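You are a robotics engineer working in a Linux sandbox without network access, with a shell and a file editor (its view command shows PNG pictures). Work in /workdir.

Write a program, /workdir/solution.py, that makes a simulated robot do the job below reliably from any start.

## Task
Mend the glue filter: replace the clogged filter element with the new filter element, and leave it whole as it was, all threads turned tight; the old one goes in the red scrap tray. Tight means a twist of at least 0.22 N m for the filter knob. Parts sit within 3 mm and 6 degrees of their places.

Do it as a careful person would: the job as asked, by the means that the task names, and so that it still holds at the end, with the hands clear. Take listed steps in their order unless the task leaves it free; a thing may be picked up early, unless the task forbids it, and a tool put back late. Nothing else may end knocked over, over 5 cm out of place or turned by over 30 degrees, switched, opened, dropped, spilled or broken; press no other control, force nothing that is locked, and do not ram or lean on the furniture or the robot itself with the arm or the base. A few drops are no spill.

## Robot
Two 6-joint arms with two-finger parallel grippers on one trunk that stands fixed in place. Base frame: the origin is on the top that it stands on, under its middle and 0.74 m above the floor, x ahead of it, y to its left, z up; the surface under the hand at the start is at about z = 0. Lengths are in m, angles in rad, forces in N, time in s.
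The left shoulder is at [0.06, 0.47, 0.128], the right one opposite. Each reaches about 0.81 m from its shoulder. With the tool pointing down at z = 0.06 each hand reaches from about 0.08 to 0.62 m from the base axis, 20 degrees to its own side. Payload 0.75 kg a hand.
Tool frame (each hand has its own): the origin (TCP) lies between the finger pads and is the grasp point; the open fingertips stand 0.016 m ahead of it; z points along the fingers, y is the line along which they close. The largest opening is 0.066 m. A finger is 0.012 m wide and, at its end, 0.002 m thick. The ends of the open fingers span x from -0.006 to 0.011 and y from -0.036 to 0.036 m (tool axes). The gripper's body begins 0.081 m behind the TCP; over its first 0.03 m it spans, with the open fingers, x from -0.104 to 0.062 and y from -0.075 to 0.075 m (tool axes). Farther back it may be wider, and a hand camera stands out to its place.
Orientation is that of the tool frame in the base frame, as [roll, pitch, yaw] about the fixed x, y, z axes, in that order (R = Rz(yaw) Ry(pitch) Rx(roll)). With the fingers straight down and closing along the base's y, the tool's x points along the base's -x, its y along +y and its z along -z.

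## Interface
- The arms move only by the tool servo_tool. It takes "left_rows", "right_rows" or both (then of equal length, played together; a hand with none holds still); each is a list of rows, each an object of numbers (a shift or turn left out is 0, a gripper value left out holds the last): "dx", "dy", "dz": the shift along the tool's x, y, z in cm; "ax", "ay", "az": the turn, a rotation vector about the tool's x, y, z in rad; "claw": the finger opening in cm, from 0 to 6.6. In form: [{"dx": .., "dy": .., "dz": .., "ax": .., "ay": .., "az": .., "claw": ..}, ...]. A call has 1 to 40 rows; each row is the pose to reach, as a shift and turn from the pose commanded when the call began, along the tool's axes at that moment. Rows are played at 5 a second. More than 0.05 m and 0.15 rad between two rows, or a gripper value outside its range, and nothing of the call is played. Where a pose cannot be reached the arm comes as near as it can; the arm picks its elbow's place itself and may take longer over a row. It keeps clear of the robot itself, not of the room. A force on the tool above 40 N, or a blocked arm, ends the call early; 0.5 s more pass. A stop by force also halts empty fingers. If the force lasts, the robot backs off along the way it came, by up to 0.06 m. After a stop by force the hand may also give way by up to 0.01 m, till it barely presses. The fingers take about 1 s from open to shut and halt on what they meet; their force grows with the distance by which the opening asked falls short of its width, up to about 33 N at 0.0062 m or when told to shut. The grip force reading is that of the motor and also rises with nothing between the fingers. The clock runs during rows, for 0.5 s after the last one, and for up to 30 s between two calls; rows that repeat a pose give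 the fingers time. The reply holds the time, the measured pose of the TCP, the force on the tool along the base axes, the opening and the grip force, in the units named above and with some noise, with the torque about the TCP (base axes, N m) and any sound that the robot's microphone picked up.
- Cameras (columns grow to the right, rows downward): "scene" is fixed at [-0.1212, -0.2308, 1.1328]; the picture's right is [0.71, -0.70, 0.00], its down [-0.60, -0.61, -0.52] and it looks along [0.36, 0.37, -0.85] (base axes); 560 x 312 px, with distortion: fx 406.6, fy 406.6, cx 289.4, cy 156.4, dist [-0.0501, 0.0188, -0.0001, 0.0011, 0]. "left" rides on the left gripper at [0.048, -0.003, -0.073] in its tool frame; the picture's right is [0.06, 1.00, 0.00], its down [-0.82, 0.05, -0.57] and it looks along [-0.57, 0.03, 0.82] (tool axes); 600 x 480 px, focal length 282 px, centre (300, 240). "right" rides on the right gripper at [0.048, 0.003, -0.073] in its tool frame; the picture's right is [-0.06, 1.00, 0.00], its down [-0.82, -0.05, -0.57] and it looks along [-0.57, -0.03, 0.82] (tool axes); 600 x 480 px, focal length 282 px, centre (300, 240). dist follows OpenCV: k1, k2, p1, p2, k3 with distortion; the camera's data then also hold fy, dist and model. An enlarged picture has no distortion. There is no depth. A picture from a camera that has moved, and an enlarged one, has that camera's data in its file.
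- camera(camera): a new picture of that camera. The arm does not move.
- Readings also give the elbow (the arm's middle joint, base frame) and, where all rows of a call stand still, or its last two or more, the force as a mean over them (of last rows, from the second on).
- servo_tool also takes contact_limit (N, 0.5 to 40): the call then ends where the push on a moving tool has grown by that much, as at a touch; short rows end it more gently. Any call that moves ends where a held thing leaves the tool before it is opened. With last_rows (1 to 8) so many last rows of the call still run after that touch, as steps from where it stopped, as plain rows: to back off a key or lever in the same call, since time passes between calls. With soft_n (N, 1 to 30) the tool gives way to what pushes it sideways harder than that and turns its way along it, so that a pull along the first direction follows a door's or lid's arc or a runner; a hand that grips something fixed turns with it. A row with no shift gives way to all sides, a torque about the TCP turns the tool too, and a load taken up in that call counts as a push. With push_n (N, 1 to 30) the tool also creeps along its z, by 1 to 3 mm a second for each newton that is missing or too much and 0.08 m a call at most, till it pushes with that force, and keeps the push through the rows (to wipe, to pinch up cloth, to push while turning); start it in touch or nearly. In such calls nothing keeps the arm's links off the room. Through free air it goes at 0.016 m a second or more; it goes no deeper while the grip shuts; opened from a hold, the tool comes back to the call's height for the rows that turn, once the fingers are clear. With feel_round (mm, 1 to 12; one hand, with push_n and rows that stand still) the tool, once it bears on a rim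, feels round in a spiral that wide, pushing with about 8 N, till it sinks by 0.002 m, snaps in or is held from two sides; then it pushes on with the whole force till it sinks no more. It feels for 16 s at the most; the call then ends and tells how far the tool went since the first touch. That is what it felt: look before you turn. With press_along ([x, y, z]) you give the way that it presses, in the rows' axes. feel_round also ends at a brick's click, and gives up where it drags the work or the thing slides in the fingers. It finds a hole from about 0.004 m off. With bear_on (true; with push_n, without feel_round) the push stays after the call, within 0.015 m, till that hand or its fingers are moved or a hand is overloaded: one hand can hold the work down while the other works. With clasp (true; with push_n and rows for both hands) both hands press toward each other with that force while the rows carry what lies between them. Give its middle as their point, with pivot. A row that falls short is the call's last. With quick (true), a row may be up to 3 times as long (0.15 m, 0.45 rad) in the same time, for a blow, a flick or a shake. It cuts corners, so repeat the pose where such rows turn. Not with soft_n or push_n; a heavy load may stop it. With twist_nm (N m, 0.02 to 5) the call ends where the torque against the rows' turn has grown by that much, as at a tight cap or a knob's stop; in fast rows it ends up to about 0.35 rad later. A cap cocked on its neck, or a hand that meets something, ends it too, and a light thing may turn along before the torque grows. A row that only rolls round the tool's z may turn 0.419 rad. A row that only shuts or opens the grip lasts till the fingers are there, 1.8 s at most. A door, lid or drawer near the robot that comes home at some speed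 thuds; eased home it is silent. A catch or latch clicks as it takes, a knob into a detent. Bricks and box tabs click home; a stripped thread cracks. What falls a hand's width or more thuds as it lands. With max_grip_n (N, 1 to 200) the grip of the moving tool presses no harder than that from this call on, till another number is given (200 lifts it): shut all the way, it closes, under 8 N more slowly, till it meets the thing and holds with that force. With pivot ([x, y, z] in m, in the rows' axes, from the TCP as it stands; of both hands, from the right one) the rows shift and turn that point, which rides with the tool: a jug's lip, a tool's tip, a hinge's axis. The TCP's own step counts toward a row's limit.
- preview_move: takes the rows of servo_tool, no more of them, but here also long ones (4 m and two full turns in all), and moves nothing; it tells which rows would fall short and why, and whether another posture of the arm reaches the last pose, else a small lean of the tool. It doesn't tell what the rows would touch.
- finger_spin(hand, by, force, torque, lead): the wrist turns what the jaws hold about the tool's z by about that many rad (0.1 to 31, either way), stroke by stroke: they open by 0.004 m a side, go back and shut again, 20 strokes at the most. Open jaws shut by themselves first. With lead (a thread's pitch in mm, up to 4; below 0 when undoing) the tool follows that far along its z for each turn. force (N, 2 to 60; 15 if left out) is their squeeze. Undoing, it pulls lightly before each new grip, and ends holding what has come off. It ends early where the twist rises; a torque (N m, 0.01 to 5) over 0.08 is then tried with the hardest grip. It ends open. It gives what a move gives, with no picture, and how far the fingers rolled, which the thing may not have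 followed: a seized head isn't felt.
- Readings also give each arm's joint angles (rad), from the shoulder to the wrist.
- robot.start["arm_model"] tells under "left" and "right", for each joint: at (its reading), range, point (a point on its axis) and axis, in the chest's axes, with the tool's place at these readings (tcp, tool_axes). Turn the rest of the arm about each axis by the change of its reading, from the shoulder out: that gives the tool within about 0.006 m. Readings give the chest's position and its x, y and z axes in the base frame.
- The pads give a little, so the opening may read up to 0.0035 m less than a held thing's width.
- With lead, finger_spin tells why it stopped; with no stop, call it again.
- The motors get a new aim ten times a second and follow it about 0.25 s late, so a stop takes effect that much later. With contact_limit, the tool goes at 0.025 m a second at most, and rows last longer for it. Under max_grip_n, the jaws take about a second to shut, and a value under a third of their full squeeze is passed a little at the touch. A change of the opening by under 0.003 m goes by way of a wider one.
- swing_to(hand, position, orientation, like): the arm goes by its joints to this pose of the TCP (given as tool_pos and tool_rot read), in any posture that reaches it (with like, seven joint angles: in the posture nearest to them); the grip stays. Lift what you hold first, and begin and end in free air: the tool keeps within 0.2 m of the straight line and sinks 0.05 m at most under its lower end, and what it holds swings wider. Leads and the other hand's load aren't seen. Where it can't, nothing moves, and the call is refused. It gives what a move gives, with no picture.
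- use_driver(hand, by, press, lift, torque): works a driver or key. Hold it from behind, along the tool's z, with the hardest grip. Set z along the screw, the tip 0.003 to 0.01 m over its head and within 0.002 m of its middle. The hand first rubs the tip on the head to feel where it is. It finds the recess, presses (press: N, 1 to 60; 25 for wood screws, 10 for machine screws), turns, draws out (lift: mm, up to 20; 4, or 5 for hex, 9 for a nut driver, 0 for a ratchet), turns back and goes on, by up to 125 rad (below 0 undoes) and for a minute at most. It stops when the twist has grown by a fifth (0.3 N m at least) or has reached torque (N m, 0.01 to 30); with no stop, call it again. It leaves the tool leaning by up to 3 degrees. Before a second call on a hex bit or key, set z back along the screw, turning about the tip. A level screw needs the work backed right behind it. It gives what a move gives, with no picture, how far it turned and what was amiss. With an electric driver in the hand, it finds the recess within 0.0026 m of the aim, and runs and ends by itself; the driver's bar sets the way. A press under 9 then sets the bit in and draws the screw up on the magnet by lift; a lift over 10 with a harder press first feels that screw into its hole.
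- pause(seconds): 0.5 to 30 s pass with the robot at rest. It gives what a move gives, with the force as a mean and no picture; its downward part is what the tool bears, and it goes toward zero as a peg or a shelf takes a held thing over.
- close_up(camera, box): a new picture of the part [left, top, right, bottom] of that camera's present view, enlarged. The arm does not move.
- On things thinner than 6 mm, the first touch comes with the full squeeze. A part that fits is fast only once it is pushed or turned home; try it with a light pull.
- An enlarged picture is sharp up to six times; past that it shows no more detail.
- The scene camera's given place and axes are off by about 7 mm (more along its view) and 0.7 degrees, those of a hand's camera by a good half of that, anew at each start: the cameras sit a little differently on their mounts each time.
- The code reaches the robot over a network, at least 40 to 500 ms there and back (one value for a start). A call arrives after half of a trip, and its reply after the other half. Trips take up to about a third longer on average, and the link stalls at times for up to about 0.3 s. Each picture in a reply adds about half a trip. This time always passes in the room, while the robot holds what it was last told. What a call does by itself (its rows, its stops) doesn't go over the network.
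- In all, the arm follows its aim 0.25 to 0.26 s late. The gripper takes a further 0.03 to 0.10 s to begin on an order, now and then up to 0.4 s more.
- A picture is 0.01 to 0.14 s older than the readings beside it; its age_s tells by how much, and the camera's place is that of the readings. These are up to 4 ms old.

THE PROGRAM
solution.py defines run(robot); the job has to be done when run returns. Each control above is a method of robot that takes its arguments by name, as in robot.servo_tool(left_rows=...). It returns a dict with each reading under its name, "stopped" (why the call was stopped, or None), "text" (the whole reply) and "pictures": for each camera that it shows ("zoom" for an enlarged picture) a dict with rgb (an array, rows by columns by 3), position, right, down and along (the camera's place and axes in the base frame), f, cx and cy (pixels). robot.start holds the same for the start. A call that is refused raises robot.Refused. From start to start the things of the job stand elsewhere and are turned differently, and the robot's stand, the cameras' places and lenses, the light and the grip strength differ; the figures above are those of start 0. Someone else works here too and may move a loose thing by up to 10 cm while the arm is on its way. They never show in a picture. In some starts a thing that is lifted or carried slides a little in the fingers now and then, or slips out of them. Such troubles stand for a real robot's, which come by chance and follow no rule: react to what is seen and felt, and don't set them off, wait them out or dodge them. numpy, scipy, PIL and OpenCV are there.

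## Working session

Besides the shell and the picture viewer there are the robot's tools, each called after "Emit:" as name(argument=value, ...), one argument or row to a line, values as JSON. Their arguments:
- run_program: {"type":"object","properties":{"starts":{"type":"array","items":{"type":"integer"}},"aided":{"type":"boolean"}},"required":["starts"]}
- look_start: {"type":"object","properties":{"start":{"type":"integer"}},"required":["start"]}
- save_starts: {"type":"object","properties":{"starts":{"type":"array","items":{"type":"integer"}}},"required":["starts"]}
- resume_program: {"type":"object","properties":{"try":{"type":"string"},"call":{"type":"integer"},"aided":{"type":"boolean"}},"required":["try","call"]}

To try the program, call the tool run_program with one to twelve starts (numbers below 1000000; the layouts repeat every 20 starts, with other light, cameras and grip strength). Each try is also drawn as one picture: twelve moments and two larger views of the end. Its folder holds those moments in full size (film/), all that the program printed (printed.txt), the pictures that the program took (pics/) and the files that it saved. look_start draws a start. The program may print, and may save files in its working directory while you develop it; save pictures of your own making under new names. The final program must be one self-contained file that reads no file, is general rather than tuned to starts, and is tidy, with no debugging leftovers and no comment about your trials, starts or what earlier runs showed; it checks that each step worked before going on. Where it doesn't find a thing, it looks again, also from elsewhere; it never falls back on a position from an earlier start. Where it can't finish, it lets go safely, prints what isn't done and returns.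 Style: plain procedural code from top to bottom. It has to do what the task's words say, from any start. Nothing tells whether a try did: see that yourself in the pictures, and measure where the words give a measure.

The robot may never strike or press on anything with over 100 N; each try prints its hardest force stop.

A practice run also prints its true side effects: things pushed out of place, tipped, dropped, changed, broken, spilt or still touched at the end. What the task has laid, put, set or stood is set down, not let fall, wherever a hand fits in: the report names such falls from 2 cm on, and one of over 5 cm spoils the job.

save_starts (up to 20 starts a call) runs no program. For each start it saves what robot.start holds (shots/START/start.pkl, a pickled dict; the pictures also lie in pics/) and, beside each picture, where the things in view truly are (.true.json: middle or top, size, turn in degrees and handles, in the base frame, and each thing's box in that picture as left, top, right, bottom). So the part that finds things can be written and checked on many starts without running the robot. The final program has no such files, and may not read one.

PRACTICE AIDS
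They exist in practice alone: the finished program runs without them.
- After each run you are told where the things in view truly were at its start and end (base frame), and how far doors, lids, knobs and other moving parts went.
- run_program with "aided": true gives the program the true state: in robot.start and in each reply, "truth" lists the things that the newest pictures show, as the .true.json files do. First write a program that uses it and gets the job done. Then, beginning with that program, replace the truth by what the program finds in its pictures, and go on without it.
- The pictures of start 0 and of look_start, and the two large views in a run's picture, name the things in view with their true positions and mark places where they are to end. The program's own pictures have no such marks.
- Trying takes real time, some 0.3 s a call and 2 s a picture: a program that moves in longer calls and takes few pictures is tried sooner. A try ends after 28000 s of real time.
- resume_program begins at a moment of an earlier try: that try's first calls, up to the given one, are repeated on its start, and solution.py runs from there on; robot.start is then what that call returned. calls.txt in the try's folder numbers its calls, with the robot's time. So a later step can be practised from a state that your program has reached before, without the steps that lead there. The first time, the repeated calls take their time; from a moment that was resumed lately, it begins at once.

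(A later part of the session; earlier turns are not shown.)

```bash
cd /workdir && ls && wc -l src/*.py dbg.py && cat build.sh res.sh e3.py e4.py e6.py
```

```text
an_fr.py
an_tr.py
build.sh
cal0.pkl
cal0.py
cal1.py
calsets.pkl
dbg.py
dv.py
e1.py
e2.py
e3.py
e4.py
e5.py
e6.py
edge0.py
exp_common.py
fing0.py
kin0.py
last.sh
lib.py
lib0.py
mont.py
old_arm.py
pics
plot.py
res.sh
runs
shots
solution.py
src
start0
t_cal.py
t_dim.py
t_fit.py
t_model.py
t_model2.py
t_model3.py
t_play.py
t_reach.py
t_scene.py
t_tint.py
t_zoom.py
th_left.pkl
th_right.pkl
v
    7 src/00_head.py
   31 src/05_parts.py
  262 src/10_arm.py
  326 src/20_vision.py
   94 src/30_room.py
  122 src/40_calib.py
  209 src/50_find.py
  305 src/60_handle.py
  119 src/70_knob.py
   66 src/80_job.py
   63 dbg.py
 1604 total
#!/bin/bash
# build.sh [extra file]: development build with the tracing helpers
cd /workdir; cat src/*.py dbg.py $1 > solution.py; python3 -c "import ast;ast.parse(open('solution.py').read())"
#!/bin/bash
# res.sh run call from to [file]
cd /workdir; (echo "RESUME = ('$1', $2); FROM, TO = $3, $4"; cat ${5:-e4.py}) > /tmp/e.py; ./build.sh /tmp/e.py

def run(robot):
    spy(robot)
    world = make_world(robot)
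    try:
        survey(world)
        get_ready(world); checkpoint(world, "ready")
        for k, (step, name, words) in enumerate(STEPS):
            persist(world, step, world["parts"][name]); checkpoint(world, "%d %s" % (k, words))
        for arm in world["arms"]:
            if not arm["resting"]: rest(arm, world)
        print("DONE")
    except RuntimeError as e:
        print("FAILED", e)
    finally: dump(site=world["site"], arms={a["side"]: {k: v for k, v in a.items() if k not in ("robot", "views", "reply")} for a in world["arms"]})
    print(summary())

def run(robot):
    spy(robot)
    world = restore(robot, *RESUME)
    try:
        for k, (step, name, words) in list(enumerate(STEPS))[FROM:TO]:
            persist(world, step, world["parts"][name]); checkpoint(world, "%d %s" % (k, words))
        print("DONE")
    except RuntimeError as e:
        print("FAILED", e)
    finally: dump(site=world["site"], arms={a["side"]: {k: v for k, v in a.items() if k not in ("robot", "views", "reply")} for a in world["arms"]})
    summary()

def run(robot):
    spy(robot)
    world = restore(robot, *RESUME)
    try:
        part = world["parts"]["housing"]
        for arm in world["arms"]: fix_aim(arm)
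        part.update(state="missing"); recover(world, part)
        for k, (step, name, words) in list(enumerate(STEPS))[FROM:TO]:
            persist(world, step, world["parts"][name]); checkpoint(world, "%d %s" % (k, words))
        print("DONE")
    except RuntimeError as e:
        print("FAILED", e)
    finally: dump(site=world["site"], arms={a["side"]: {k: v for k, v in a.items() if k not in ("robot", "views", "reply")} for a in world["arms"]})
    summary()
```

```bash
cd /workdir && cat src/00*.py src/05_parts.py src/10_arm.py src/20_vision.py
```

```text
import itertools

import cv2
import numpy as np
from scipy.optimize import least_squares
from scipy.spatial.transform import Rotation


# ---------------------------------------------------------------- what the things are like

# shape: cylinders (radius, from, to, colour) above the part's foot; hole: radius of the hole in its top;
# seat: height of its foot in the whole filter; pinch: height of the fingertips above its foot; squeeze in N.
PARTS = {
    "knob": {"shape": [(0.0100, 0.0, 0.009, None), (0.0174, 0.009, 0.023, "dark")], "hole": 0.00425,
             "gates": [0.157], "rest": 0.151, "seat": 0.143, "pinch": 0.012, "width": 0.035, "squeeze": 30},
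    "washer": {"shape": [(0.0119, 0.0, 0.005, "red")], "hole": 0.0048,
               "gates": [0.157], "seat": 0.139, "pinch": 0.0008, "width": 0.024, "squeeze": 20, "reversible": True},
    "housing": {"shape": [(0.0269, 0.0, 0.095, "blue"), (0.0080, 0.095, 0.104, "blue")], "hole": 0.005,
                "gates": [0.157, 0.064, 0.043], "seat": 0.035, "pinch": 0.038, "width": 0.054, "squeeze": 30},
    "disc": {"shape": [(0.0179, 0.0, 0.003, "dark"), (0.0099, 0.003, 0.014, "dark")], "hole": 0.0048,
             "gates": [0.157], "seat": 0.111, "pinch": 0.006, "width": 0.020, "squeeze": 25},
    "gasket": {"shape": [(0.0169, 0.0, 0.008, "green")], "hole": 0.005,
               "gates": [0.157], "seat": 0.103, "pinch": 0.0038, "width": 0.034, "squeeze": 15, "reversible": True},
    "old element": {"shape": [(0.0169, 0.0, 0.004, "brown"), (0.0160, 0.004, 0.056, "brown"),
                              (0.0169, 0.056, 0.060, "brown")], "hole": 0.0093,
                    "gates": [0.157, 0.049], "seat": 0.043, "pinch": 0.042, "width": 0.033, "squeeze": 18, "reversible": True},
    "new element": {"shape": [(0.0169, 0.0, 0.004, "blue"), (0.0162, 0.004, 0.056, None),
                              (0.0169, 0.056, 0.060, "blue")], "hole": 0.0093,
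                    "gates": [0.157, 0.049], "seat": 0.043, "pinch": 0.042, "width": 0.033, "squeeze": 18, "reversible": True},
}
STACK = ["old element", "gasket", "disc", "housing", "washer", "knob"]
ROD_TOP, ROD_RADIUS, PITCH = 0.157, 0.004, 0.00125
SCREWS = np.array([(x, y, 0.0065) for x in (-0.065, 0.065) for y in (-0.035, 0.035)])
TRAY_FLOOR, TRAY_RIM = 0.004, 0.035
FINGERTIP = np.array([0.0028, 0.0, 0.0158])
WIDEST = 0.066
BEVEL = 0.0006
TIGHT = 0.32

# ---------------------------------------------------------------- arm model

JOINTS = [0, 1, 3, 4, 5, 6]
UP = np.array([0.0, 0.0, 1.0])
# Calibration: offsets of five joints, sag of three, shift and turn of the camera, shift and tilt of the base,
# sideways slack of the fingers, and the yaw of the filter's plate.
OFFSETS, SAG, SHIFT, TURN = slice(0, 5), slice(5, 8), slice(8, 11), slice(11, 14)
BASE, TILT, SLACK, YAW = slice(14, 17), slice(17, 19), slice(19, 21), 21
CAL_SPREAD = np.array([0.02] * 2 + [0.04] * 3 + [0.02] * 3 + [0.005] * 3 + [0.008] * 3 + [0.03, 0.03, 0.0015] +
                      [0.008] * 2 + [0.0006] * 2 + [1.0])
JOINT_SCATTER = np.array([0.001, 0.002, 0.002, 0.002, 0.0025, 0.002])
RUN_UP = np.array([0.003, 0.007, 0.010, 0.012, 0.013, 0.012])


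def turn(vector):
    return cv2.Rodrigues(np.asarray(vector, float))[0]


def turn_of(matrix):
    return Rotation.from_matrix(matrix).as_rotvec()


def squared(matrix):
    u, _, vt = np.linalg.svd(np.array(matrix, float))
    return u @ vt


def unit(vector):
    return vector / np.maximum(np.linalg.norm(vector, axis=-1, keepdims=True), 1e-12)


def apart(a, b):
    """Distance as seen from above."""
    return float(np.hypot(a[0] - b[0], a[1] - b[1]))


def angle_between(a, b):
    return float(np.arccos(np.clip(a @ b, -1.0, 1.0)))


def tipping(axis):
    """The shortest turn from upright to this axis."""
    return turn(unit(np.cross(UP, axis) + [1e-9, 0.0, 0.0]) * angle_between(UP, axis))


def pointing_down(heading, lean=0.0):
    """Tool axes for fingers down and a camera that looks toward heading; lean tips the fingers that way."""
    return turn(UP * heading) @ np.diag([-1.0, 1.0, -1.0]) @ turn([0.0, -lean, 0.0])


def bearing(arm, place):
    return float(np.arctan2(place[1] - arm["base"][1], place[0] - arm["base"][0]))


def level(heading):
    return np.array([np.cos(heading), np.sin(heading), 0.0])


def forward(arm, q):
    """Tool place, tool axes and Jacobian at joint angles q."""
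    rot, shift, axes, points = np.eye(3), np.zeros(3), [], []
    for axis, point, angle in zip(arm["axes"], arm["points"], q - arm["zero"]):
        axes.append(rot @ axis)
        points.append(rot @ point + shift)
        rot = rot @ turn(axis * angle)
        shift = points[-1] - rot @ point
    place = rot @ arm["tcp"] + shift
    jac = np.vstack([np.cross(axes, place - np.array(points)).T, np.array(axes).T])
    return place, rot @ arm["tool"], jac


def true_forward(arm, q):
    """Where the tool really is when the joints read q."""
    cal, lever = arm["cal"], -forward(arm, q)[2][2]
    q = q + np.r_[0.0, cal[OFFSETS]]
    q[[1, 2, 4]] += cal[SAG] * (lever[[1, 2, 4]] - [0.45, 0.3, 0.0])
    place, axes, jac = forward(arm, q)
    tilt = turn(np.r_[cal[TILT], 0.0])
    return arm["base"] + cal[BASE] + tilt @ (place + axes[:, :2] @ cal[SLACK] - arm["base"]), tilt @ axes, jac


def inverse(arm, place, axes, q, model=true_forward):
    """Joint angles near q for a tool pose, and how far they miss it."""
    for _ in range(30):
        p, r, jac = model(arm, q)
        miss = np.r_[place - p, turn_of(axes @ r.T)]
        if np.linalg.norm(miss) < 2e-5:
            break
        step = np.linalg.solve(jac.T @ jac + 1e-5 * np.eye(6), jac.T @ miss)
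        q = np.clip(q + step * min(1.0, 0.4 / max(np.abs(step).max(), 1e-9)), *arm["range"].T)
    return q, float(np.linalg.norm(miss))


def posture(arm, place, axes):
    """Joint angles for a tool pose, starting from an unwound wrist, and how far they miss it."""
    guess = np.array([bearing(arm, place) * arm["axes"][0, 2], 0.2, 1.3, 0.0, 1.5, 0.0])
    _, unrolled, jac = forward(arm, guess)
    guess[5] = turn_of(axes @ unrolled.T) @ jac[3:, 5]
    return inverse(arm, place, axes, guess)


def reaches(arm, place, axes):
    """Whether the arm gets to this pose with its elbow and its wrist still well bent."""
    q, miss = posture(arm, place, axes)
    return miss < 1e-3 and q[2] > 0.4 and q[4] > 0.3


def tool_pose(arm):
    return true_forward(arm, arm["q"])[:2]


def picture_axes(picture):
    return squared(np.array([picture["right"], picture["down"], picture["along"]]).T)


def make_arm(robot, side):
    start = robot.start
    model, chest = start["arm_model"][side], np.array(start["chest position"])
    arm = {"robot": robot, "side": side, "zero": np.array(model["at"])[JOINTS],
           "points": np.array(model["point"])[JOINTS] + chest, "axes": unit(np.array(model["axis"])[JOINTS]),
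           "range": np.array(model["range"])[JOINTS] + [0.05, -0.05], "tcp": np.array(model["tcp"]) + chest,
           "tool": squared(np.array(model["tool_axes"]).T), "cal": np.zeros(len(CAL_SPREAD)), "held": None,
           "friction": np.zeros((6, 2)), "doubt": np.tile(np.diag([0.003, 0.0015]) ** 2, (6, 1, 1))}
    arm["base"], arm["clockwise"] = arm["points"][1], np.sign(arm["axes"][5] @ arm["tool"][:, 2])
    read(arm, start)
    place, axes, _ = forward(arm, arm["q"])
    picture = start["pictures"][side]
    arm["mount"] = axes.T @ (picture["position"] - place), axes.T @ picture_axes(picture)
    arm["white"], arm["lens"] = table_colour(picture["rgb"]), lens_of(picture)
    arm["resting"] = False
    fix_aim(arm)
    return arm


def read(arm, reply):
    side = arm["side"]
    axes = Rotation.from_euler("xyz", reply[side + "_tool_rot"]).as_matrix()
    angles = np.array(reply[side + "_joint angles"])[JOINTS]
    arm["q"] = inverse(arm, np.array(reply[side + "_tool_pos"]), axes, angles, forward)[0]
    arm["opening"] = reply[side + "_gripper_width"]
    arm["reply"] = reply


# ---------------------------------------------------------------- moving

def friction_band(arm, q):
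    """Middle and half width of the band in which a joint's aim may lie without moving the joint."""
    lever = -forward(arm, q)[2][2]
    middle = np.array([0.0, 0.005 - 0.05 * lever[1], -0.031 * lever[2], 0.0, 0.001, 0.0])
    half = np.array([0.0030, 0.005 + 0.03 * abs(lever[1]), 0.024 * abs(lever[2]), 0.0035, 0.005, 0.0045])
    return middle + arm["friction"][:, 0], half + arm["friction"][:, 1]


def learn_friction(arm, aim, ways):
    """A joint that has just run had its aim on the band's edge: a Kalman step on middle and width."""
    middle, half = friction_band(arm, arm["q"])
    surprise = aim - arm["q"] - middle - ways * half
    for j in np.flatnonzero(ways):
        doubt, row = arm["doubt"][j] + np.diag([0.0005, 0.0002]) ** 2, np.array([1.0, ways[j]])
        gain = doubt @ row / (row @ doubt @ row + JOINT_SCATTER[j] ** 2)
        arm["friction"][j] += gain * np.clip(surprise[j], -0.008, 0.008)
        arm["doubt"][j] = doubt - np.outer(gain, row @ doubt)


def fix_aim(arm):
    """Give the arm an aim that is known outright, where it stands; rows only ever count from the last aim."""
    arm["aim"] = arm["q"] + friction_band(arm, arm["q"])[0]
    place, axes, _ = forward(arm, arm["aim"])
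    read(arm, arm["robot"].swing_to(hand=arm["side"], position=place.tolist(),
                                    orientation=Rotation.from_matrix(axes).as_euler("xyz").tolist()))


def play(arm, aims, claw=None, **options):
    """Play joint aims as rows, in calls that turn by less than half a turn; False if one was stopped."""
    while aims:
        place, axes, _ = forward(arm, arm["aim"])
        rows = []
        for aim in aims[:40]:
            p, r, _ = forward(arm, aim)
            values = np.r_[100 * axes.T @ (p - place), turn_of(axes.T @ r)]
            rows.append(dict(zip(("dx", "dy", "dz", "ax", "ay", "az"), values.tolist())))
            if np.linalg.norm(values[3:]) > 2.7:
                break
        if claw is not None:
            rows[0]["claw"], claw = 100 * claw, None
        reply = arm["robot"].servo_tool(**{arm["side"] + "_rows": rows}, **options)
        read(arm, reply)
        arm["aim"], arm["stopped"], aims = aims[len(rows) - 1], reply["stopped"], aims[len(rows):]
        trace(arm, "play")
        if arm["stopped"]:
            fix_aim(arm)
            return False
    return True


def follow(arm, path, claw=None, free=True, **options):
    """Run the joints along a path of wanted readings. Each aim is led by its joint's friction, and eased back
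    to the middle of the band at the end, so that the joint doesn't creep on."""
    path = list(path) + [path[-1]] * 3
    last, ways, run, aims = arm["q"], np.zeros(6), np.zeros(6), []
    for q in path:
        going = np.abs(q - last) > 0.0007
        now = np.where(going, np.sign(q - last), ways)
        run = np.where(now == ways, run, 0.0) + going * np.abs(q - last)
        ways, last = now, np.where(going, q, last)
        middle, half = friction_band(arm, q)
        aims.append(q + middle + ways * half)
    aims.append(path[-1] + middle)
    if not play(arm, aims, claw, **options):
        return False
    trace(arm, "follow", ways=ways * (run > 0.004), goal=path[-1], edge=aims[-2], free=free)
    if free:
        learn_friction(arm, aims[-2], ways * (run > 0.004))
    return True


def between(start, end, step):
    """Poses along the straight way from one pose to another, the last included."""
    swing = turn_of(end[1] @ start[1].T)
    count = int(max(np.linalg.norm(end[0] - start[0]) / step, np.linalg.norm(swing) / 0.1)) + 1
    return [(start[0] + share * (end[0] - start[0]), turn(share * swing) @ start[1])
            for share in np.arange(1, count + 1) / count]


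def joint_path(arm, poses):
    path = [arm["q"]]
    for place, axes in poses:
        path.append(inverse(arm, place, axes, path[-1])[0])
    return path[1:]


def move(arm, place, axes=None, step=0.02, **options):
    start = tool_pose(arm)
    return follow(arm, joint_path(arm, between(start, (place, start[1] if axes is None else axes), step)), **options)


def settle(arm, place, axes, near=0.0005, rise=0.001, tries=8):
    """Bring the tool to a pose with as few joints as will do; they stick and slip, so it can take a few goes."""
    weight = np.array([1 / near, 1 / near, 1 / rise, 50.0, 50.0, 50.0])
    for left in range(tries, -1, -1):
        p, r, jac = true_forward(arm, arm["q"])
        miss = weight * np.r_[place - p, turn_of(axes @ r.T)]
        if max(np.hypot(*miss[:2]), abs(miss[2]), np.linalg.norm(miss[3:])) < 1.0:
            return True
        if not left:
            return False
        choices = []
        for chosen in map(np.array, itertools.product((False, True), repeat=6)):
            if chosen.any():
                a, step = weight[:, None] * jac[:, chosen], np.zeros(6)
                step[chosen] = np.linalg.lstsq(a, miss, rcond=None)[0]
                cost = np.sum((a @ step[chosen] - miss) ** 2) + 0.4 * np.sum((a * JOINT_SCATTER[chosen]) ** 2)
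                choices.append((cost, step))
        step = min(choices, key=lambda choice: choice[0])[1]
        goal = arm["q"] + step
        run_up = np.sign(step) * np.maximum(np.abs(step), RUN_UP)
        follow(arm, [goal - share * run_up for share in (1.0, 1.0, 0.5, 0.0)])


def jaws(arm, opening, force=None):
    play(arm, [arm["aim"]], opening, **({} if force is None else {"max_grip_n": force}))


# ---------------------------------------------------------------- pictures

def table_colour(rgb):
    pixels = rgb[::4, ::4].reshape(-1, 3).astype(float)
    pixels = pixels[np.ptp(pixels, axis=1) < 0.3 * pixels.max(axis=1)]
    return np.median(pixels[pixels.sum(axis=1) >= np.percentile(pixels.sum(axis=1), 60)], axis=0)


def lens_of(picture):
    return {"f": picture["f"], "centre": np.array([picture["cx"], picture["cy"]]) - 0.5,
            "size": np.array(picture["rgb"].shape[1::-1])}


def view_of(picture, white):
    """A picture without distortion, in which the bare table is white, with its camera."""
    view, rgb = lens_of(picture), np.ascontiguousarray(picture["rgb"])
    if "dist" in picture:
        given, wanted = (np.array([[view["f"], 0, view["centre"][0]], [0, fy, view["centre"][1]], [0, 0, 1]])
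                         for fy in (picture.get("fy", view["f"]), view["f"]))
        rgb = cv2.undistort(rgb, given, np.array(picture["dist"], float), None, wanted)
    return dict(view, image=(rgb / white).astype(np.float32), white=white, tints={},
                eye=np.array(picture["position"]), axes=picture_axes(picture))


def place_camera(arm, view):
    """Put a hand's view where the calibration says that it was taken."""
    place, axes, _ = true_forward(arm, view["q"])
    view["tool"] = place, axes
    view["eye"] = place + axes @ (arm["mount"][0] + arm["cal"][SHIFT])
    view["axes"] = axes @ turn(arm["cal"][TURN]) @ arm["mount"][1]
    return view


def box_around(view, points):
    """The box of a picture's own proportions that holds these points."""
    size = view["size"]
    pixels = np.clip(project(view, np.array(points)), 0, size)
    low, high = pixels.min(axis=0), pixels.max(axis=0)
    half = size / 2 * np.clip(np.max((high - low) / size), 0.2, 1.0)
    middle = np.clip((low + high) / 2, half, size - half)
    return np.round(np.r_[middle - half, middle + half]).astype(int).tolist()


def hand_view(arm, points=None):
    """A new picture from the hand's camera, enlarged round the points if any are given."""
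    robot, side = arm["robot"], arm["side"]
    if points is None:
        picture = robot.camera(camera=side)["pictures"][side]
    else:
        box = box_around(place_camera(arm, dict(arm["lens"], q=arm["q"])), points)
        picture = robot.close_up(camera=side, box=box)["pictures"]["zoom"]
    return hand_view_of(arm, picture)


def hand_view_of(arm, picture):
    view = view_of(picture, arm["white"])
    axes = view["axes"] @ arm["mount"][1].T
    view["q"] = inverse(arm, view["eye"] - axes @ arm["mount"][0], axes, arm["q"], forward)[0]
    view["opening"] = arm["opening"]
    keep(arm, picture, view)
    return place_camera(arm, view)


def scene_view(world, points=None):
    """A new picture from the scene camera, enlarged round the points if any are given."""
    robot, first = world["robot"], world["scene"]
    if points is None:
        picture = robot.camera(camera="scene")["pictures"]["scene"]
    else:
        picture = robot.close_up(camera="scene", box=box_around(first, points))["pictures"]["zoom"]
    return dict(view_of(picture, first["white"]), eye=first["eye"])


def project(view, points):
    local = (points - view["eye"]) @ view["axes"]
    return view["centre"] + view["f"] * local[..., :2] / np.maximum(local[..., 2:], 1e-3)


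def on_plane(view, pixel, z):
    ray = view["axes"] @ np.r_[(pixel - view["centre"]) / view["f"], 1.0]
    return view["eye"] + ray * (z - view["eye"][2]) / min(ray[2], -0.05)


def scale_at(view, points):
    """Pixels to the metre."""
    return view["f"] / np.maximum((points - view["eye"]) @ view["axes"][:, 2], 1e-3)


def sample(image, pixels, outside=0.0):
    pixels = np.clip(pixels, -9, 9999).astype(np.float32)
    return cv2.remap(image, pixels[..., 0], pixels[..., 1], cv2.INTER_LINEAR, borderValue=(outside,) * 3)


def ramp(value, low, high):
    return np.clip((value - low) / (high - low), 0.0, 1.0)


def lead(a, b):
    return (a - b) / (a + b + 0.1)


def tint(view, colour):
    """For each pixel, from 0 to 1, how much it looks like that colour."""
    if not view["tints"]:
        r, g, b = cv2.split(cv2.GaussianBlur(view["image"], (0, 0), 0.6))
        most, least = np.maximum.reduce([r, g, b]), np.minimum.reduce([r, g, b])
        grey, blue = ramp(lead(most, least), 0.3, 0.2), lead(b, r) * ramp(lead(b, g), -0.01, 0.02)
        view["tints"] = {"blue": 0.6 * ramp(blue, 0.035, 0.07) + 0.4 * ramp(blue, 0.15, 0.25),
                         "green": ramp(lead(g, np.maximum(r, b)), 0.07, 0.17),
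                         "red": ramp(lead(r, g), 0.2, 0.32),
                         "dark": ramp(most, 0.55, 0.4) * grey,
                         "brown": ramp(b, 0.65, 0.5) * ramp(lead(r, b), -0.08, -0.03) * ramp(lead(r, g), 0.40, 0.33),
                         "table": ramp(least, 0.55, 0.7) * ramp(lead(most, least), 0.12, 0.07)}
    return view["tints"][colour]


def unblocked(view):
    """For each pixel, 1 unless a finger fills it."""
    if "open" not in view:
        view["open"] = np.ones(view["image"].shape[:2], np.float32)
        for side in (-1, 1) if "tool" in view else ():
            corners = np.array([(-0.003, -0.0007, 0.0165), (0.009, -0.0007, 0.0165), (-0.034, 0.008, -0.07),
                                (0.022, 0.028, -0.044), (0.024, 0.1, -0.044), (-0.034, 0.2, -0.07)])
            corners[:, 1] = side * (corners[:, 1] + view["opening"] / 2)
            pixels = project(view, view["tool"][0] + corners @ view["tool"][1].T)
            cv2.fillConvexPoly(view["open"], cv2.convexHull(np.round(pixels).astype(np.int32)), 0.0)
    return view["open"]


def from_above(view, image, middle, reach, cell):
    """A square of the level plane through middle, redrawn from above with x down the rows, and its points."""
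    steps = np.arange(-round(reach / cell), round(reach / cell) + 1) * cell
    points = middle + np.stack(np.meshgrid(steps, steps, [0.0], indexing="ij"), axis=-1)[:, :, 0]
    return sample(image, project(view, points)), points


# ---------------------------------------------------------------- outlines

def covered(points, eye, cylinder, behind):
    """Which points a cylinder hides from the eye or, with behind, also backs; all in the cylinder's own axes."""
    radius, low, high, _ = cylinder
    rays = eye - points
    ends = np.sort((np.array([[low + BEVEL], [high - BEVEL]]) - points[:, 2]) / (rays[:, 2] + 1e-9), axis=0)
    first = ends[0] if behind else np.maximum(ends[0], 0.0)
    nearest = -np.sum(points[:, :2] * rays[:, :2], axis=1) / (np.sum(rays[:, :2] ** 2, axis=1) + 1e-12)
    spots = points[:, :2] + np.clip(nearest, first, ends[1])[:, None] * rays[:, :2]
    return (first < ends[1]) & (np.linalg.norm(spots, axis=1) < radius)


def circle(radius, z, way):
    """Edge marks (point, tangent, outward) round a rim, way being the outward direction as (radial, axial)."""
    angles = np.linspace(0, 2 * np.pi, int(np.clip(4000 * radius, 28, 90)), endpoint=False)
    radial = np.stack([np.cos(angles), np.sin(angles), 0 * angles], axis=1)
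    return np.stack([radius * radial + z * UP, np.cross(UP, radial), way[0] * radial + way[1] * UP], axis=1)


def outline(view, part, foot, axis):
    """Edge marks of a part against what lies behind it, counted from its foot."""
    sideways = unit(np.cross(axis, view["eye"] - foot) + 1e-9)
    frame = np.array([np.cross(sideways, axis), sideways, axis])
    eye, marks = frame @ (view["eye"] - foot), []
    for cylinder in part["shape"]:
        radius, low, high, colour = cylinder
        if colour is None:
            continue
        own = []
        for z, way in ((low + BEVEL, -1.0), (high - BEVEL, 1.0)):
            rim = circle(radius, z, (1.0, way))
            own.extend(rim[(rim[:, 0, 0] * eye[0] > radius ** 2) != (way * (eye[2] - z) > 0)])
        for side in (-1, 1) if eye[0] > 1.3 * radius else ():
            radial = level(side * np.arccos(radius / eye[0]))
            own.extend((radius * radial + z * UP, UP, radial) for z in np.arange(low + 0.002, high - 0.001, 0.003))
        own = np.array(own).reshape(-1, 3, 3)
        for other in part["shape"]:
            if other is not cylinder:
                own = own[~covered(own[:, 0], eye, other, other[3] == colour)]
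        marks.extend(own)
    marks = np.array(marks).reshape(-1, 3, 3) @ frame
    if "tool" in view and len(marks):
        points = foot + marks[:, 0]
        in_front = np.abs((points - view["tool"][0]) @ view["tool"][1][:, 1]) < view["opening"] / 2 + 0.001
        seen = sample(unblocked(view), project(view, points)[None], 1.0)[0] > 0.5
        marks = marks[seen | (in_front & (colour_of(part) not in ("dark", "brown")))]
    return marks


def height(part):
    return part["shape"][-1][2]


def radius_of(part):
    return max(cylinder[0] for cylinder in part["shape"])


def colour_of(part):
    return part["shape"][-1][3]


def normals_of(view, marks, origin):
    """The marks' pixels and outward normals in the picture."""
    pixels = project(view, origin + marks[:, 0])
    along, out = (project(view, origin + marks[:, 0] + 1e-4 * marks[:, k]) - pixels for k in (1, 2))
    normals = unit(along[:, ::-1] * [1, -1])
    return pixels, normals * np.where(np.sum(normals * out, axis=1) < 0, -1.0, 1.0)[:, None]


def lattice(reach, step, ways):
    """All shifts up to reach along each of the ways."""
    steps = np.arange(-round(reach / step), round(reach / step) + 1) * step
    return np.array(list(itertools.product(steps, repeat=len(ways)))) @ np.array(ways)


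def best_shift(view, marks, origin, colour, shifts, slack):
    """The shift with which the marks best have the colour inside them and not outside, and its score up to 1."""
    if len(marks) < 12:
        return 0.0, np.zeros(3)
    normals = normals_of(view, marks, origin)[1]
    normals = normals * np.maximum(slack * scale_at(view, origin + marks[:, 0]), 1.0)[:, None]
    pixels = project(view, origin + marks[:, 0] + shifts[:, None])
    inside, outside = sample(tint(view, colour), pixels - normals), sample(tint(view, colour), pixels + normals, 1.0)
    scores = np.mean(inside * (1.0 - outside), axis=1)
    good = scores >= scores.max() - 0.02
    return float(scores.max()), shifts[good].mean(axis=0) if np.ptp(shifts[good], axis=0).max() < 6 * slack \
        else shifts[scores.argmax()]


def find_edges(view, marks, origin, colour, reach):
    """Look up to reach across each mark for the colour's edge: which were found, their pixels, and their normals
    in metres to the pixel."""
    pixels, normals = normals_of(view, marks, origin)
    scales = scale_at(view, origin + marks[:, 0])
    steps = np.linspace(-1.5, 1.5, 49)
    offsets = steps * np.maximum(reach * scales, 2.0)[:, None]
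    lines = pixels[:, None] + offsets[..., None] * normals[:, None]
    sideways = normals[:, None, ::-1] * [1, -1]
    profile = sum(sample(view["image"], lines + k * sideways, np.nan) for k in (-1, 0, 1)) / 3
    profile = cv2.blur(np.nan_to_num(profile), (3, 1))
    jump = np.linalg.norm(profile[:, 4:] - profile[:, :-4], axis=2)
    inside, outside = (sample(tint(view, colour), lines[:, 2:-2] + k * normals[:, None]) for k in (-3, 3))
    merit = jump * inside * (1.3 - outside) * np.exp(-0.5 * steps[2:-2] ** 2)
    rows, peak = np.arange(len(marks)), np.argmax(merit[:, 4:-4], axis=1) + 4
    around = peak[:, None] + np.arange(-4, 5)
    weights = np.maximum(jump[rows[:, None], around] - 0.6 * jump[rows, peak][:, None], 0.0) + 1e-9
    offset = np.sum(weights * offsets[rows[:, None], around + 2], axis=1) / weights.sum(axis=1)
    within = np.all((lines >= 1) & (lines <= np.array(view["image"].shape[1::-1]) - 2), axis=(1, 2))
    found = within & (jump[rows, peak] > 0.05) & (inside[rows, peak] > 0.5)
    return found, (pixels + offset[:, None] * normals)[found], (normals / scales[:, None])[found]


def edge_misses(view, points, pixels, normals, reach):
    """How far, in metres, points lie off their edges, with strays counting less."""
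    misses = np.sum((project(view, points) - pixels) * normals, axis=1)
    return misses / (1.0 + (4.0 * misses / reach) ** 2) ** 0.3


def fit(view, part, foot, axis, spread, reaches=(0.003, 0.0015, 0.0008)):
    """Refine a part's foot and axis on its edges; spread is the doubt sideways, in height and in tilt.
    Also gives the share of its outline that is borne out."""
    spread, state, share = np.array(spread)[[0, 0, 1, 2, 2, 2]], np.zeros(6), 0.0
    arm = height(part) / 2 * axis

    def pose(x):
        return foot + arm + x[:3] - turn(x[3:]) @ arm, turn(x[3:])

    for reach in reaches:
        origin, rot = pose(state)
        marks = outline(view, part, origin, rot @ axis)
        if len(marks) < 12:
            return foot, axis, 0.0
        found, pixels, normals = find_edges(view, marks, origin, colour_of(part), reach)
        points = marks[found, 0] @ rot

        def misses(x):
            origin, rot = pose(x)
            return np.r_[edge_misses(view, origin + points @ rot.T, pixels, normals, reach) / 0.0003, x / spread]

        result = least_squares(misses, state, x_scale=spread, max_nfev=15)
        state, share = result.x, np.sum(np.abs(result.fun[:-6]) < 1.1) / len(marks)
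    origin, rot = pose(state)
    return origin, rot @ axis, share


def patches(view, part, z):
    """Where patches of a part's colour and about its size would be, if they were at height z."""
    mask = (tint(view, colour_of(part)) * unblocked(view) > 0.7).astype(np.uint8)
    _, _, stats, centres = cv2.connectedComponentsWithStats(mask)
    radius, found = radius_of(part), []
    for area, centre in zip(stats[1:, 4], centres[1:]):
        middle = on_plane(view, centre, z)
        size = area / scale_at(view, middle) ** 2
        if 0.5 * radius ** 2 < size < 8 * radius * (radius + height(part)) and apart(middle, np.zeros(3)) < 0.7:
            found.append(middle)
    return found


def sightings(view, part, z=0.0, axes=(UP,)):
    """Where a part may be in a picture, resting at height z with one of the axes: (score, foot, axis), best first."""
    slack, found = max(0.0015, 0.07 * radius_of(part)), []
    for axis in axes:
        middle = 0.6 * height(part) * axis
        for patch in patches(view, part, z - span_of(part, axis)[0] + middle[2]):
            foot = patch - middle
            for reach, step in ((0.008 + 0.6 * height(part), 2 * slack), (3 * slack, slack / 2)):
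                score, shift = best_shift(view, outline(view, part, foot, axis), foot, colour_of(part),
                                          lattice(reach, step, np.eye(3)[:2]), max(slack, step))
                foot = foot + shift
            found.append((score, foot, axis))
    return sorted(found, key=lambda sighting: -sighting[0])


def tray_in(view, near, reach):
    """The middle of the largest patch of red that is about as wide as the tray, and its score up to 1."""
    cell = 0.004
    seen = unblocked(view) * (1.0 - tint(view, "brown") * (1.0 - tint(view, "red")))
    red, points = from_above(view, tint(view, "red") * seen, np.r_[near[:2], TRAY_RIM / 2], reach + 0.12, cell)
    seen = from_above(view, seen, np.r_[near[:2], TRAY_RIM / 2], reach + 0.12, cell)[0]
    distance = cell * np.hypot(*np.mgrid[-30:31, -30:31])
    shares = []
    for kernel in (distance < 0.062, (distance > 0.08) & (distance < 0.11)):
        kernel = (kernel / kernel.sum()).astype(np.float32)
        shares.append(cv2.filter2D(red, -1, kernel, borderType=cv2.BORDER_CONSTANT) /
                      (cv2.filter2D(seen, -1, kernel, borderType=cv2.BORDER_CONSTANT) + 0.1))
    scores = shares[0] - shares[1]
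    return float(scores.max()), np.r_[points[scores > scores.max() - 0.05].mean(axis=0)[:2], TRAY_FLOOR]
```

```bash
cd /workdir && cat src/30_room.py src/40_calib.py
```

```text
# ---------------------------------------------------------------- keeping clear

CRUISE = 0.12


def middle_of(part):
    return part["foot"] + part["axis"] * height(part) / 2


def span_of(part, axis):
    """How far below and above its foot a part reaches when it has this axis."""
    ends = [z * axis[2] + side * radius * np.hypot(*axis[:2])
            for radius, low, high, _ in part["shape"] for z in (low, high) for side in (-1, 1)]
    return min(ends), max(ends)


def obstacles(world, without=()):
    """What stands about, as upright cylinders (x, y, radius, top)."""
    x, y, _ = site = world["site"]
    things = [(0.0, 0.0, 0.047, 0.09)] + [(*arm["base"][:2], 0.11, 0.12) for arm in world["arms"]]
    if "filter" not in without:
        things += [(x, y, 0.015, ROD_TOP), (x, y, 0.052, 0.043)]
        things += [(*(site + way * 0.045 * level(world["yaw"]))[:2], 0.055, 0.03) for way in (-1, 1)]
    if "tray" not in without:
        things.append((*world["tray"][:2], 0.095, TRAY_RIM))
    for name, part in world["parts"].items():
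        if name not in without and part["state"] not in ("held", "missing"):
            radius = np.hypot(radius_of(part), height(part) / 2 * np.hypot(*part["axis"][:2]))
            things.append((*middle_of(part)[:2], radius, part["foot"][2] + span_of(part, part["axis"])[1]))
    return np.array(things)


def hand_points(opening, held=None):
    """Points on the fingers, the gripper's body and what it holds, in the tool's axes."""
    points = [(x, y, -0.081) for x in np.linspace(-0.104, 0.062, 9) for y in np.linspace(-0.075, 0.075, 8)]
    points += [(x, y, -0.058) for x in (0.04, 0.07) for y in (-0.02, 0.02)]
    points += [(x, y, z) for x in (-0.05, 0.05) for y in (-0.04, 0.04) for z in (-0.14, -0.2, -0.26)]
    for up, side in itertools.product(np.arange(0.0, 0.09, 0.015), (-1, 1)):
        points += [(x, side * (opening / 2 + out), FINGERTIP[2] - up)
                   for x in (-0.004 - 0.36 * up, 0.009 + 0.2 * up) for out in (0.0, 0.003 + 0.5 * up)]
    if held is not None:
        across = unit(np.cross(held["axis"], [0.0, 1.0, 0.0])) * radius_of(held["part"])
        disc = [np.zeros(3)] + [turn(held["axis"] * angle) @ across for angle in np.arange(12) * np.pi / 6]
        points += [held["foot"] + held["axis"] * z + spot for z in np.linspace(0, height(held["part"]), 4) for spot in disc]
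    return np.array(points)


def clearance(things, points, place, axes):
    """The least distance from the hand to the things and to the robot's leaning camera pole, and from its body
    to the table."""
    x, y, z = (place + points @ axes.T).T[:, :, None]
    gaps = np.maximum(np.hypot(x - things[:, 0], y - things[:, 1]) - things[:, 2], z - things[:, 3])
    pole = np.hypot(x + 0.3 * np.maximum(z - 0.07, 0.0), y) - 0.022
    return float(min(gaps.min(), pole.min(), z[points[:, 2] < -0.055].min()))


def travel(arm, world, place, axes, claw=None):
    """Go to a pose along a line that is drawn taut over whatever stands in the way. Away from its ends it also
    keeps above anything that may have been moved there."""
    start = tool_pose(arm)
    things, points = obstacles(world), hand_points(max(arm["opening"], claw or 0.0), arm["held"])
    end = posture(arm, place, axes)[0]
    shares = np.linspace(0, 1, int(max(np.linalg.norm(place - start[0]) / 0.02, np.abs(end - arm["q"]).max() / 0.1)) + 2)
    poses = [(start[0] + share * (place - start[0]), true_forward(arm, arm["q"] + share * (end - arm["q"]))[1])
             for share in shares]
    heights = []
    for p, r in poses:
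        floor = min(CRUISE, 3 * apart(p, start[0]), 3 * apart(p, place)) - np.min(p[2] + points @ r[2])
        lifts = [lift for lift in np.arange(max(floor, 0.0), 0.28 - p[2], 0.004)
                 if clearance(things, points, p + lift * UP, r) > 0.012][:1]
        heights.append(p[2] + sum(lifts))
    taut = np.array(heights)
    for a, b in itertools.combinations(range(len(poses)), 2):
        taut[a:b + 1] = np.maximum(taut[a:b + 1], np.linspace(heights[a], heights[b], b - a + 1))
    route = [start]
    for pose in [(np.r_[p[:2], z], r) for (p, r), z in zip(poses, taut)] + [(place, axes)]:
        route += between(route[-1], pose, 0.025)
    arm["resting"] = False
    if not follow(arm, joint_path(arm, route[1:]), claw) or np.linalg.norm(tool_pose(arm)[0] - place) > 0.03:
        raise RuntimeError("the %s arm did not get through (%s)" % (arm["side"], arm["stopped"]))


def rest(arm, world):
    travel(arm, world, np.r_[arm["base"][:2] + [0.22, 0.0], 0.28], pointing_down(0.0))
    arm["resting"] = True


def make_way(arm, world):
    """Put the other arm out of this one's way."""
    for other in world["arms"]:
        if other is not arm and not other["resting"]:
            rest(other, world)


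# ---------------------------------------------------------------- calibrating an arm on the filter

# Views of the filter: how far the tool stands back from it, how high, how far turned, how far leaning.
CALIBRATION_VIEWS = [(0.14, 0.22, 0.0, 0.0), (0.19, 0.11, 0.35, 0.3), (0.20, 0.12, -0.3, -0.05),
                     (0.07, 0.21, -1.1, 0.0), (0.05, 0.215, 0.0, -0.25), (0.07, 0.21, 1.1, 0.0),
                     (0.01, 0.205, 0.0, 0.0), (0.0, 0.185, 0.0, 0.0)]
WHOLE_FILTER = {"name": "filter", "shape": [(0.012, 0.104, 0.109, None), (0.019, 0.109, 0.131, None),
                                            (0.008, 0.095, 0.104, None), PARTS["housing"]["shape"][0]]}


def finger_marks(opening):
    """Edge marks along the tips and flanks of both fingers, in the tool's axes."""
    near, far = np.array([0.0078, opening / 2 - 0.0001, 0.0158]), np.array([-0.0021, opening / 2 - 0.0001, 0.0158])
    edges = [(far, near - far, [0, -1, 1]), (far, np.array([-0.361, 0.101, -1.0]) * 0.02, [-1, -1, 0]),
             (near + [0, 0.0018, 0], np.array([0.199, 0.441, -1.0]) * 0.012, [1, 0, 1])]
    marks = np.array([(start + share * run, unit(run), out) for start, run, out in edges
                      for share in np.linspace(0.12, 0.88, 8)])
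    return np.concatenate([marks, marks * [1, -1, 1]])


def measure_fingers(arm, view, reach):
    place, axes = place_camera(arm, view)["tool"]
    marks, shift = finger_marks(view["opening"]) @ axes.T, np.zeros(3)
    if reach > 0.002:
        shift = best_shift(view, marks, place, "dark", lattice(0.012, 0.001, axes.T), 0.0008)[1]
    found, pixels, normals = find_edges(view, marks, place + shift, "dark", reach / 2)
    view["marks"] = [("tool", marks[found, 0] @ axes, pixels, normals, 0.0004)]


def screw_marks(arm, view, site, turns):
    """The base plate's screws, each a dark socket in a bright head, tried at these turns of the plate."""
    cell = 0.0004
    grey, points = from_above(view, view["image"].mean(axis=2), site + SCREWS[0, 2] * UP, 0.09, cell)
    light = cv2.GaussianBlur(np.log(grey + 0.1), (0, 0), 1.2)
    ring = np.sort([np.roll(light, np.round(8 * level(angle)[:2]).astype(int), (0, 1))
                    for angle in np.arange(12) * np.pi / 6], axis=0)[1]
    sockets = np.maximum(ring - light, 0.0) * sample(unblocked(view), project(view, points))
    widened = cv2.dilate(sockets, np.ones((21, 21), np.uint8))
    cells = [np.round((SCREWS @ turn(UP * yaw).T)[:, :2] / cell).astype(int) + len(grey) // 2 for yaw in turns]
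    best = int(np.argmax([np.minimum(widened[tuple(spots.T)], 0.5).sum() for spots in cells]))
    screws, pixels = [], []
    for screw, (row, column) in zip(SCREWS, cells[best]):
        if widened[row, column] > 0.25:
            near = sockets[row - 10:row + 11, column - 10:column + 11]
            row, column = np.unravel_index(near.argmax(), near.shape) + np.array([row - 10, column - 10])
            patch = np.s_[row - 6:row + 7, column - 6:column + 7]
            weights = np.maximum(light[patch].min() + 0.5 * near.max() - light[patch], 0.0)[..., None]
            screws.append(screw)
            pixels.append(project(view, np.sum(weights * points[patch], axis=(0, 1)) / weights.sum()))
    normals = np.tile(np.eye(2), (len(screws), 1)) / scale_at(view, site)
    return turns[best], ("plate", np.repeat(screws, 2, axis=0).reshape(-1, 3),
                         np.repeat(pixels, 2, axis=0).reshape(-1, 2), normals, 0.00025)


def measure_filter(arm, view, site, reach):
    place_camera(arm, view)
    foot, shift = site + PARTS["housing"]["seat"] * UP, np.zeros(3)
    marks = outline(view, WHOLE_FILTER, foot, UP)
    if reach > 0.004:
        shift = best_shift(view, marks, foot, "blue", lattice(0.06, 0.002, np.eye(3)[:2]), 0.003)[1]
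    found, pixels, normals = find_edges(view, marks, foot + shift, "blue", reach)
    view["marks"] = [("stack", marks[found, 0] + foot - site, pixels, normals, 0.0016)]
    if reach < 0.004:
        knob = PARTS["knob"]
        marks = circle(knob["hole"], knob["seat"] + height(knob), (-1.0, 0.0))
        found, pixels, normals = find_edges(view, marks, site, "dark", reach)
        view["marks"].append(("stack", marks[found, 0], pixels, normals, 0.0008))
        known = arm["cal"][YAW] != 0.0
        yaw, screws = screw_marks(arm, view, site, [arm["cal"][YAW]] if known else np.arange(0.01, np.pi, 0.02))
        if known or len(screws[1]) >= 4:
            arm["cal"][YAW] = yaw
            view["marks"].append(screws)


def solve_calibration(arm, views, site, reach):
    """Fit the calibration to all marks; gives the share of them that it explains."""
    def misses(cal):
        arm["cal"], every = cal.copy(), [np.r_[cal[:YAW] / CAL_SPREAD[:YAW], (cal[YAW] - yaw) / CAL_SPREAD[YAW]]]
        for view in views:
            frames = {"tool": place_camera(arm, view)["tool"], "stack": (site, np.eye(3)),
                      "plate": (site, turn(UP * cal[YAW]))}
            for frame, points, pixels, normals, doubt in view["marks"]:
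                origin, rot = frames[frame]
                every.append(edge_misses(view, origin + points @ rot.T, pixels, normals, reach) / doubt)
        return np.concatenate(every)

    yaw = arm["cal"][YAW]
    rests = misses(least_squares(misses, arm["cal"], x_scale=CAL_SPREAD, max_nfev=8).x)
    return float(np.mean(np.abs(rests) < 1.0))


def calibrate(arm, world):
    """Learn where the hand and its camera truly are, from the fingers and from the filter seen from several sides."""
    site, views = world["site"], []
    corners = [site + z * UP + radius * level(angle) for radius, z in ((0.095, 0.0), (0.035, 0.166))
               for angle in np.arange(8) * np.pi / 4]
    for back, z, swing, lean in CALIBRATION_VIEWS:
        heading = bearing(arm, site) + swing
        place, axes = site - back * level(heading) + z * UP, pointing_down(heading, lean)
        if not reaches(arm, place, axes) or clearance(obstacles(world), hand_points(WIDEST), place, axes) < 0.015:
            continue
        travel(arm, world, place, axes, WIDEST)
        if not views:
            place, axes = tool_pose(arm)
            fingers = hand_view(arm, [place + axes @ [0.0, side * 0.05, 0.01] for side in (-1, 1)])
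            for reach in (0.004, 0.002):
                measure_fingers(arm, fingers, reach)
                solve_calibration(arm, [fingers], site, reach)
        views.append(hand_view(arm, corners if views else None))
        for reach in (0.006, 0.003, 0.002):
            measure_filter(arm, views[-1], site, reach)
            solve_calibration(arm, [fingers] + views, site, 2 * reach)
    for reach in (0.002, 0.001):
        measure_fingers(arm, fingers, reach)
        for view in views:
            measure_filter(arm, view, site, reach)
        share = solve_calibration(arm, [fingers] + views, site, reach)
    arm["views"] = [fingers] + views
    print(arm["side"], "cal", np.round(arm["cal"] * 1000, 1), share, len(views))
    return share > 0.8 and len(views) >= 4
```

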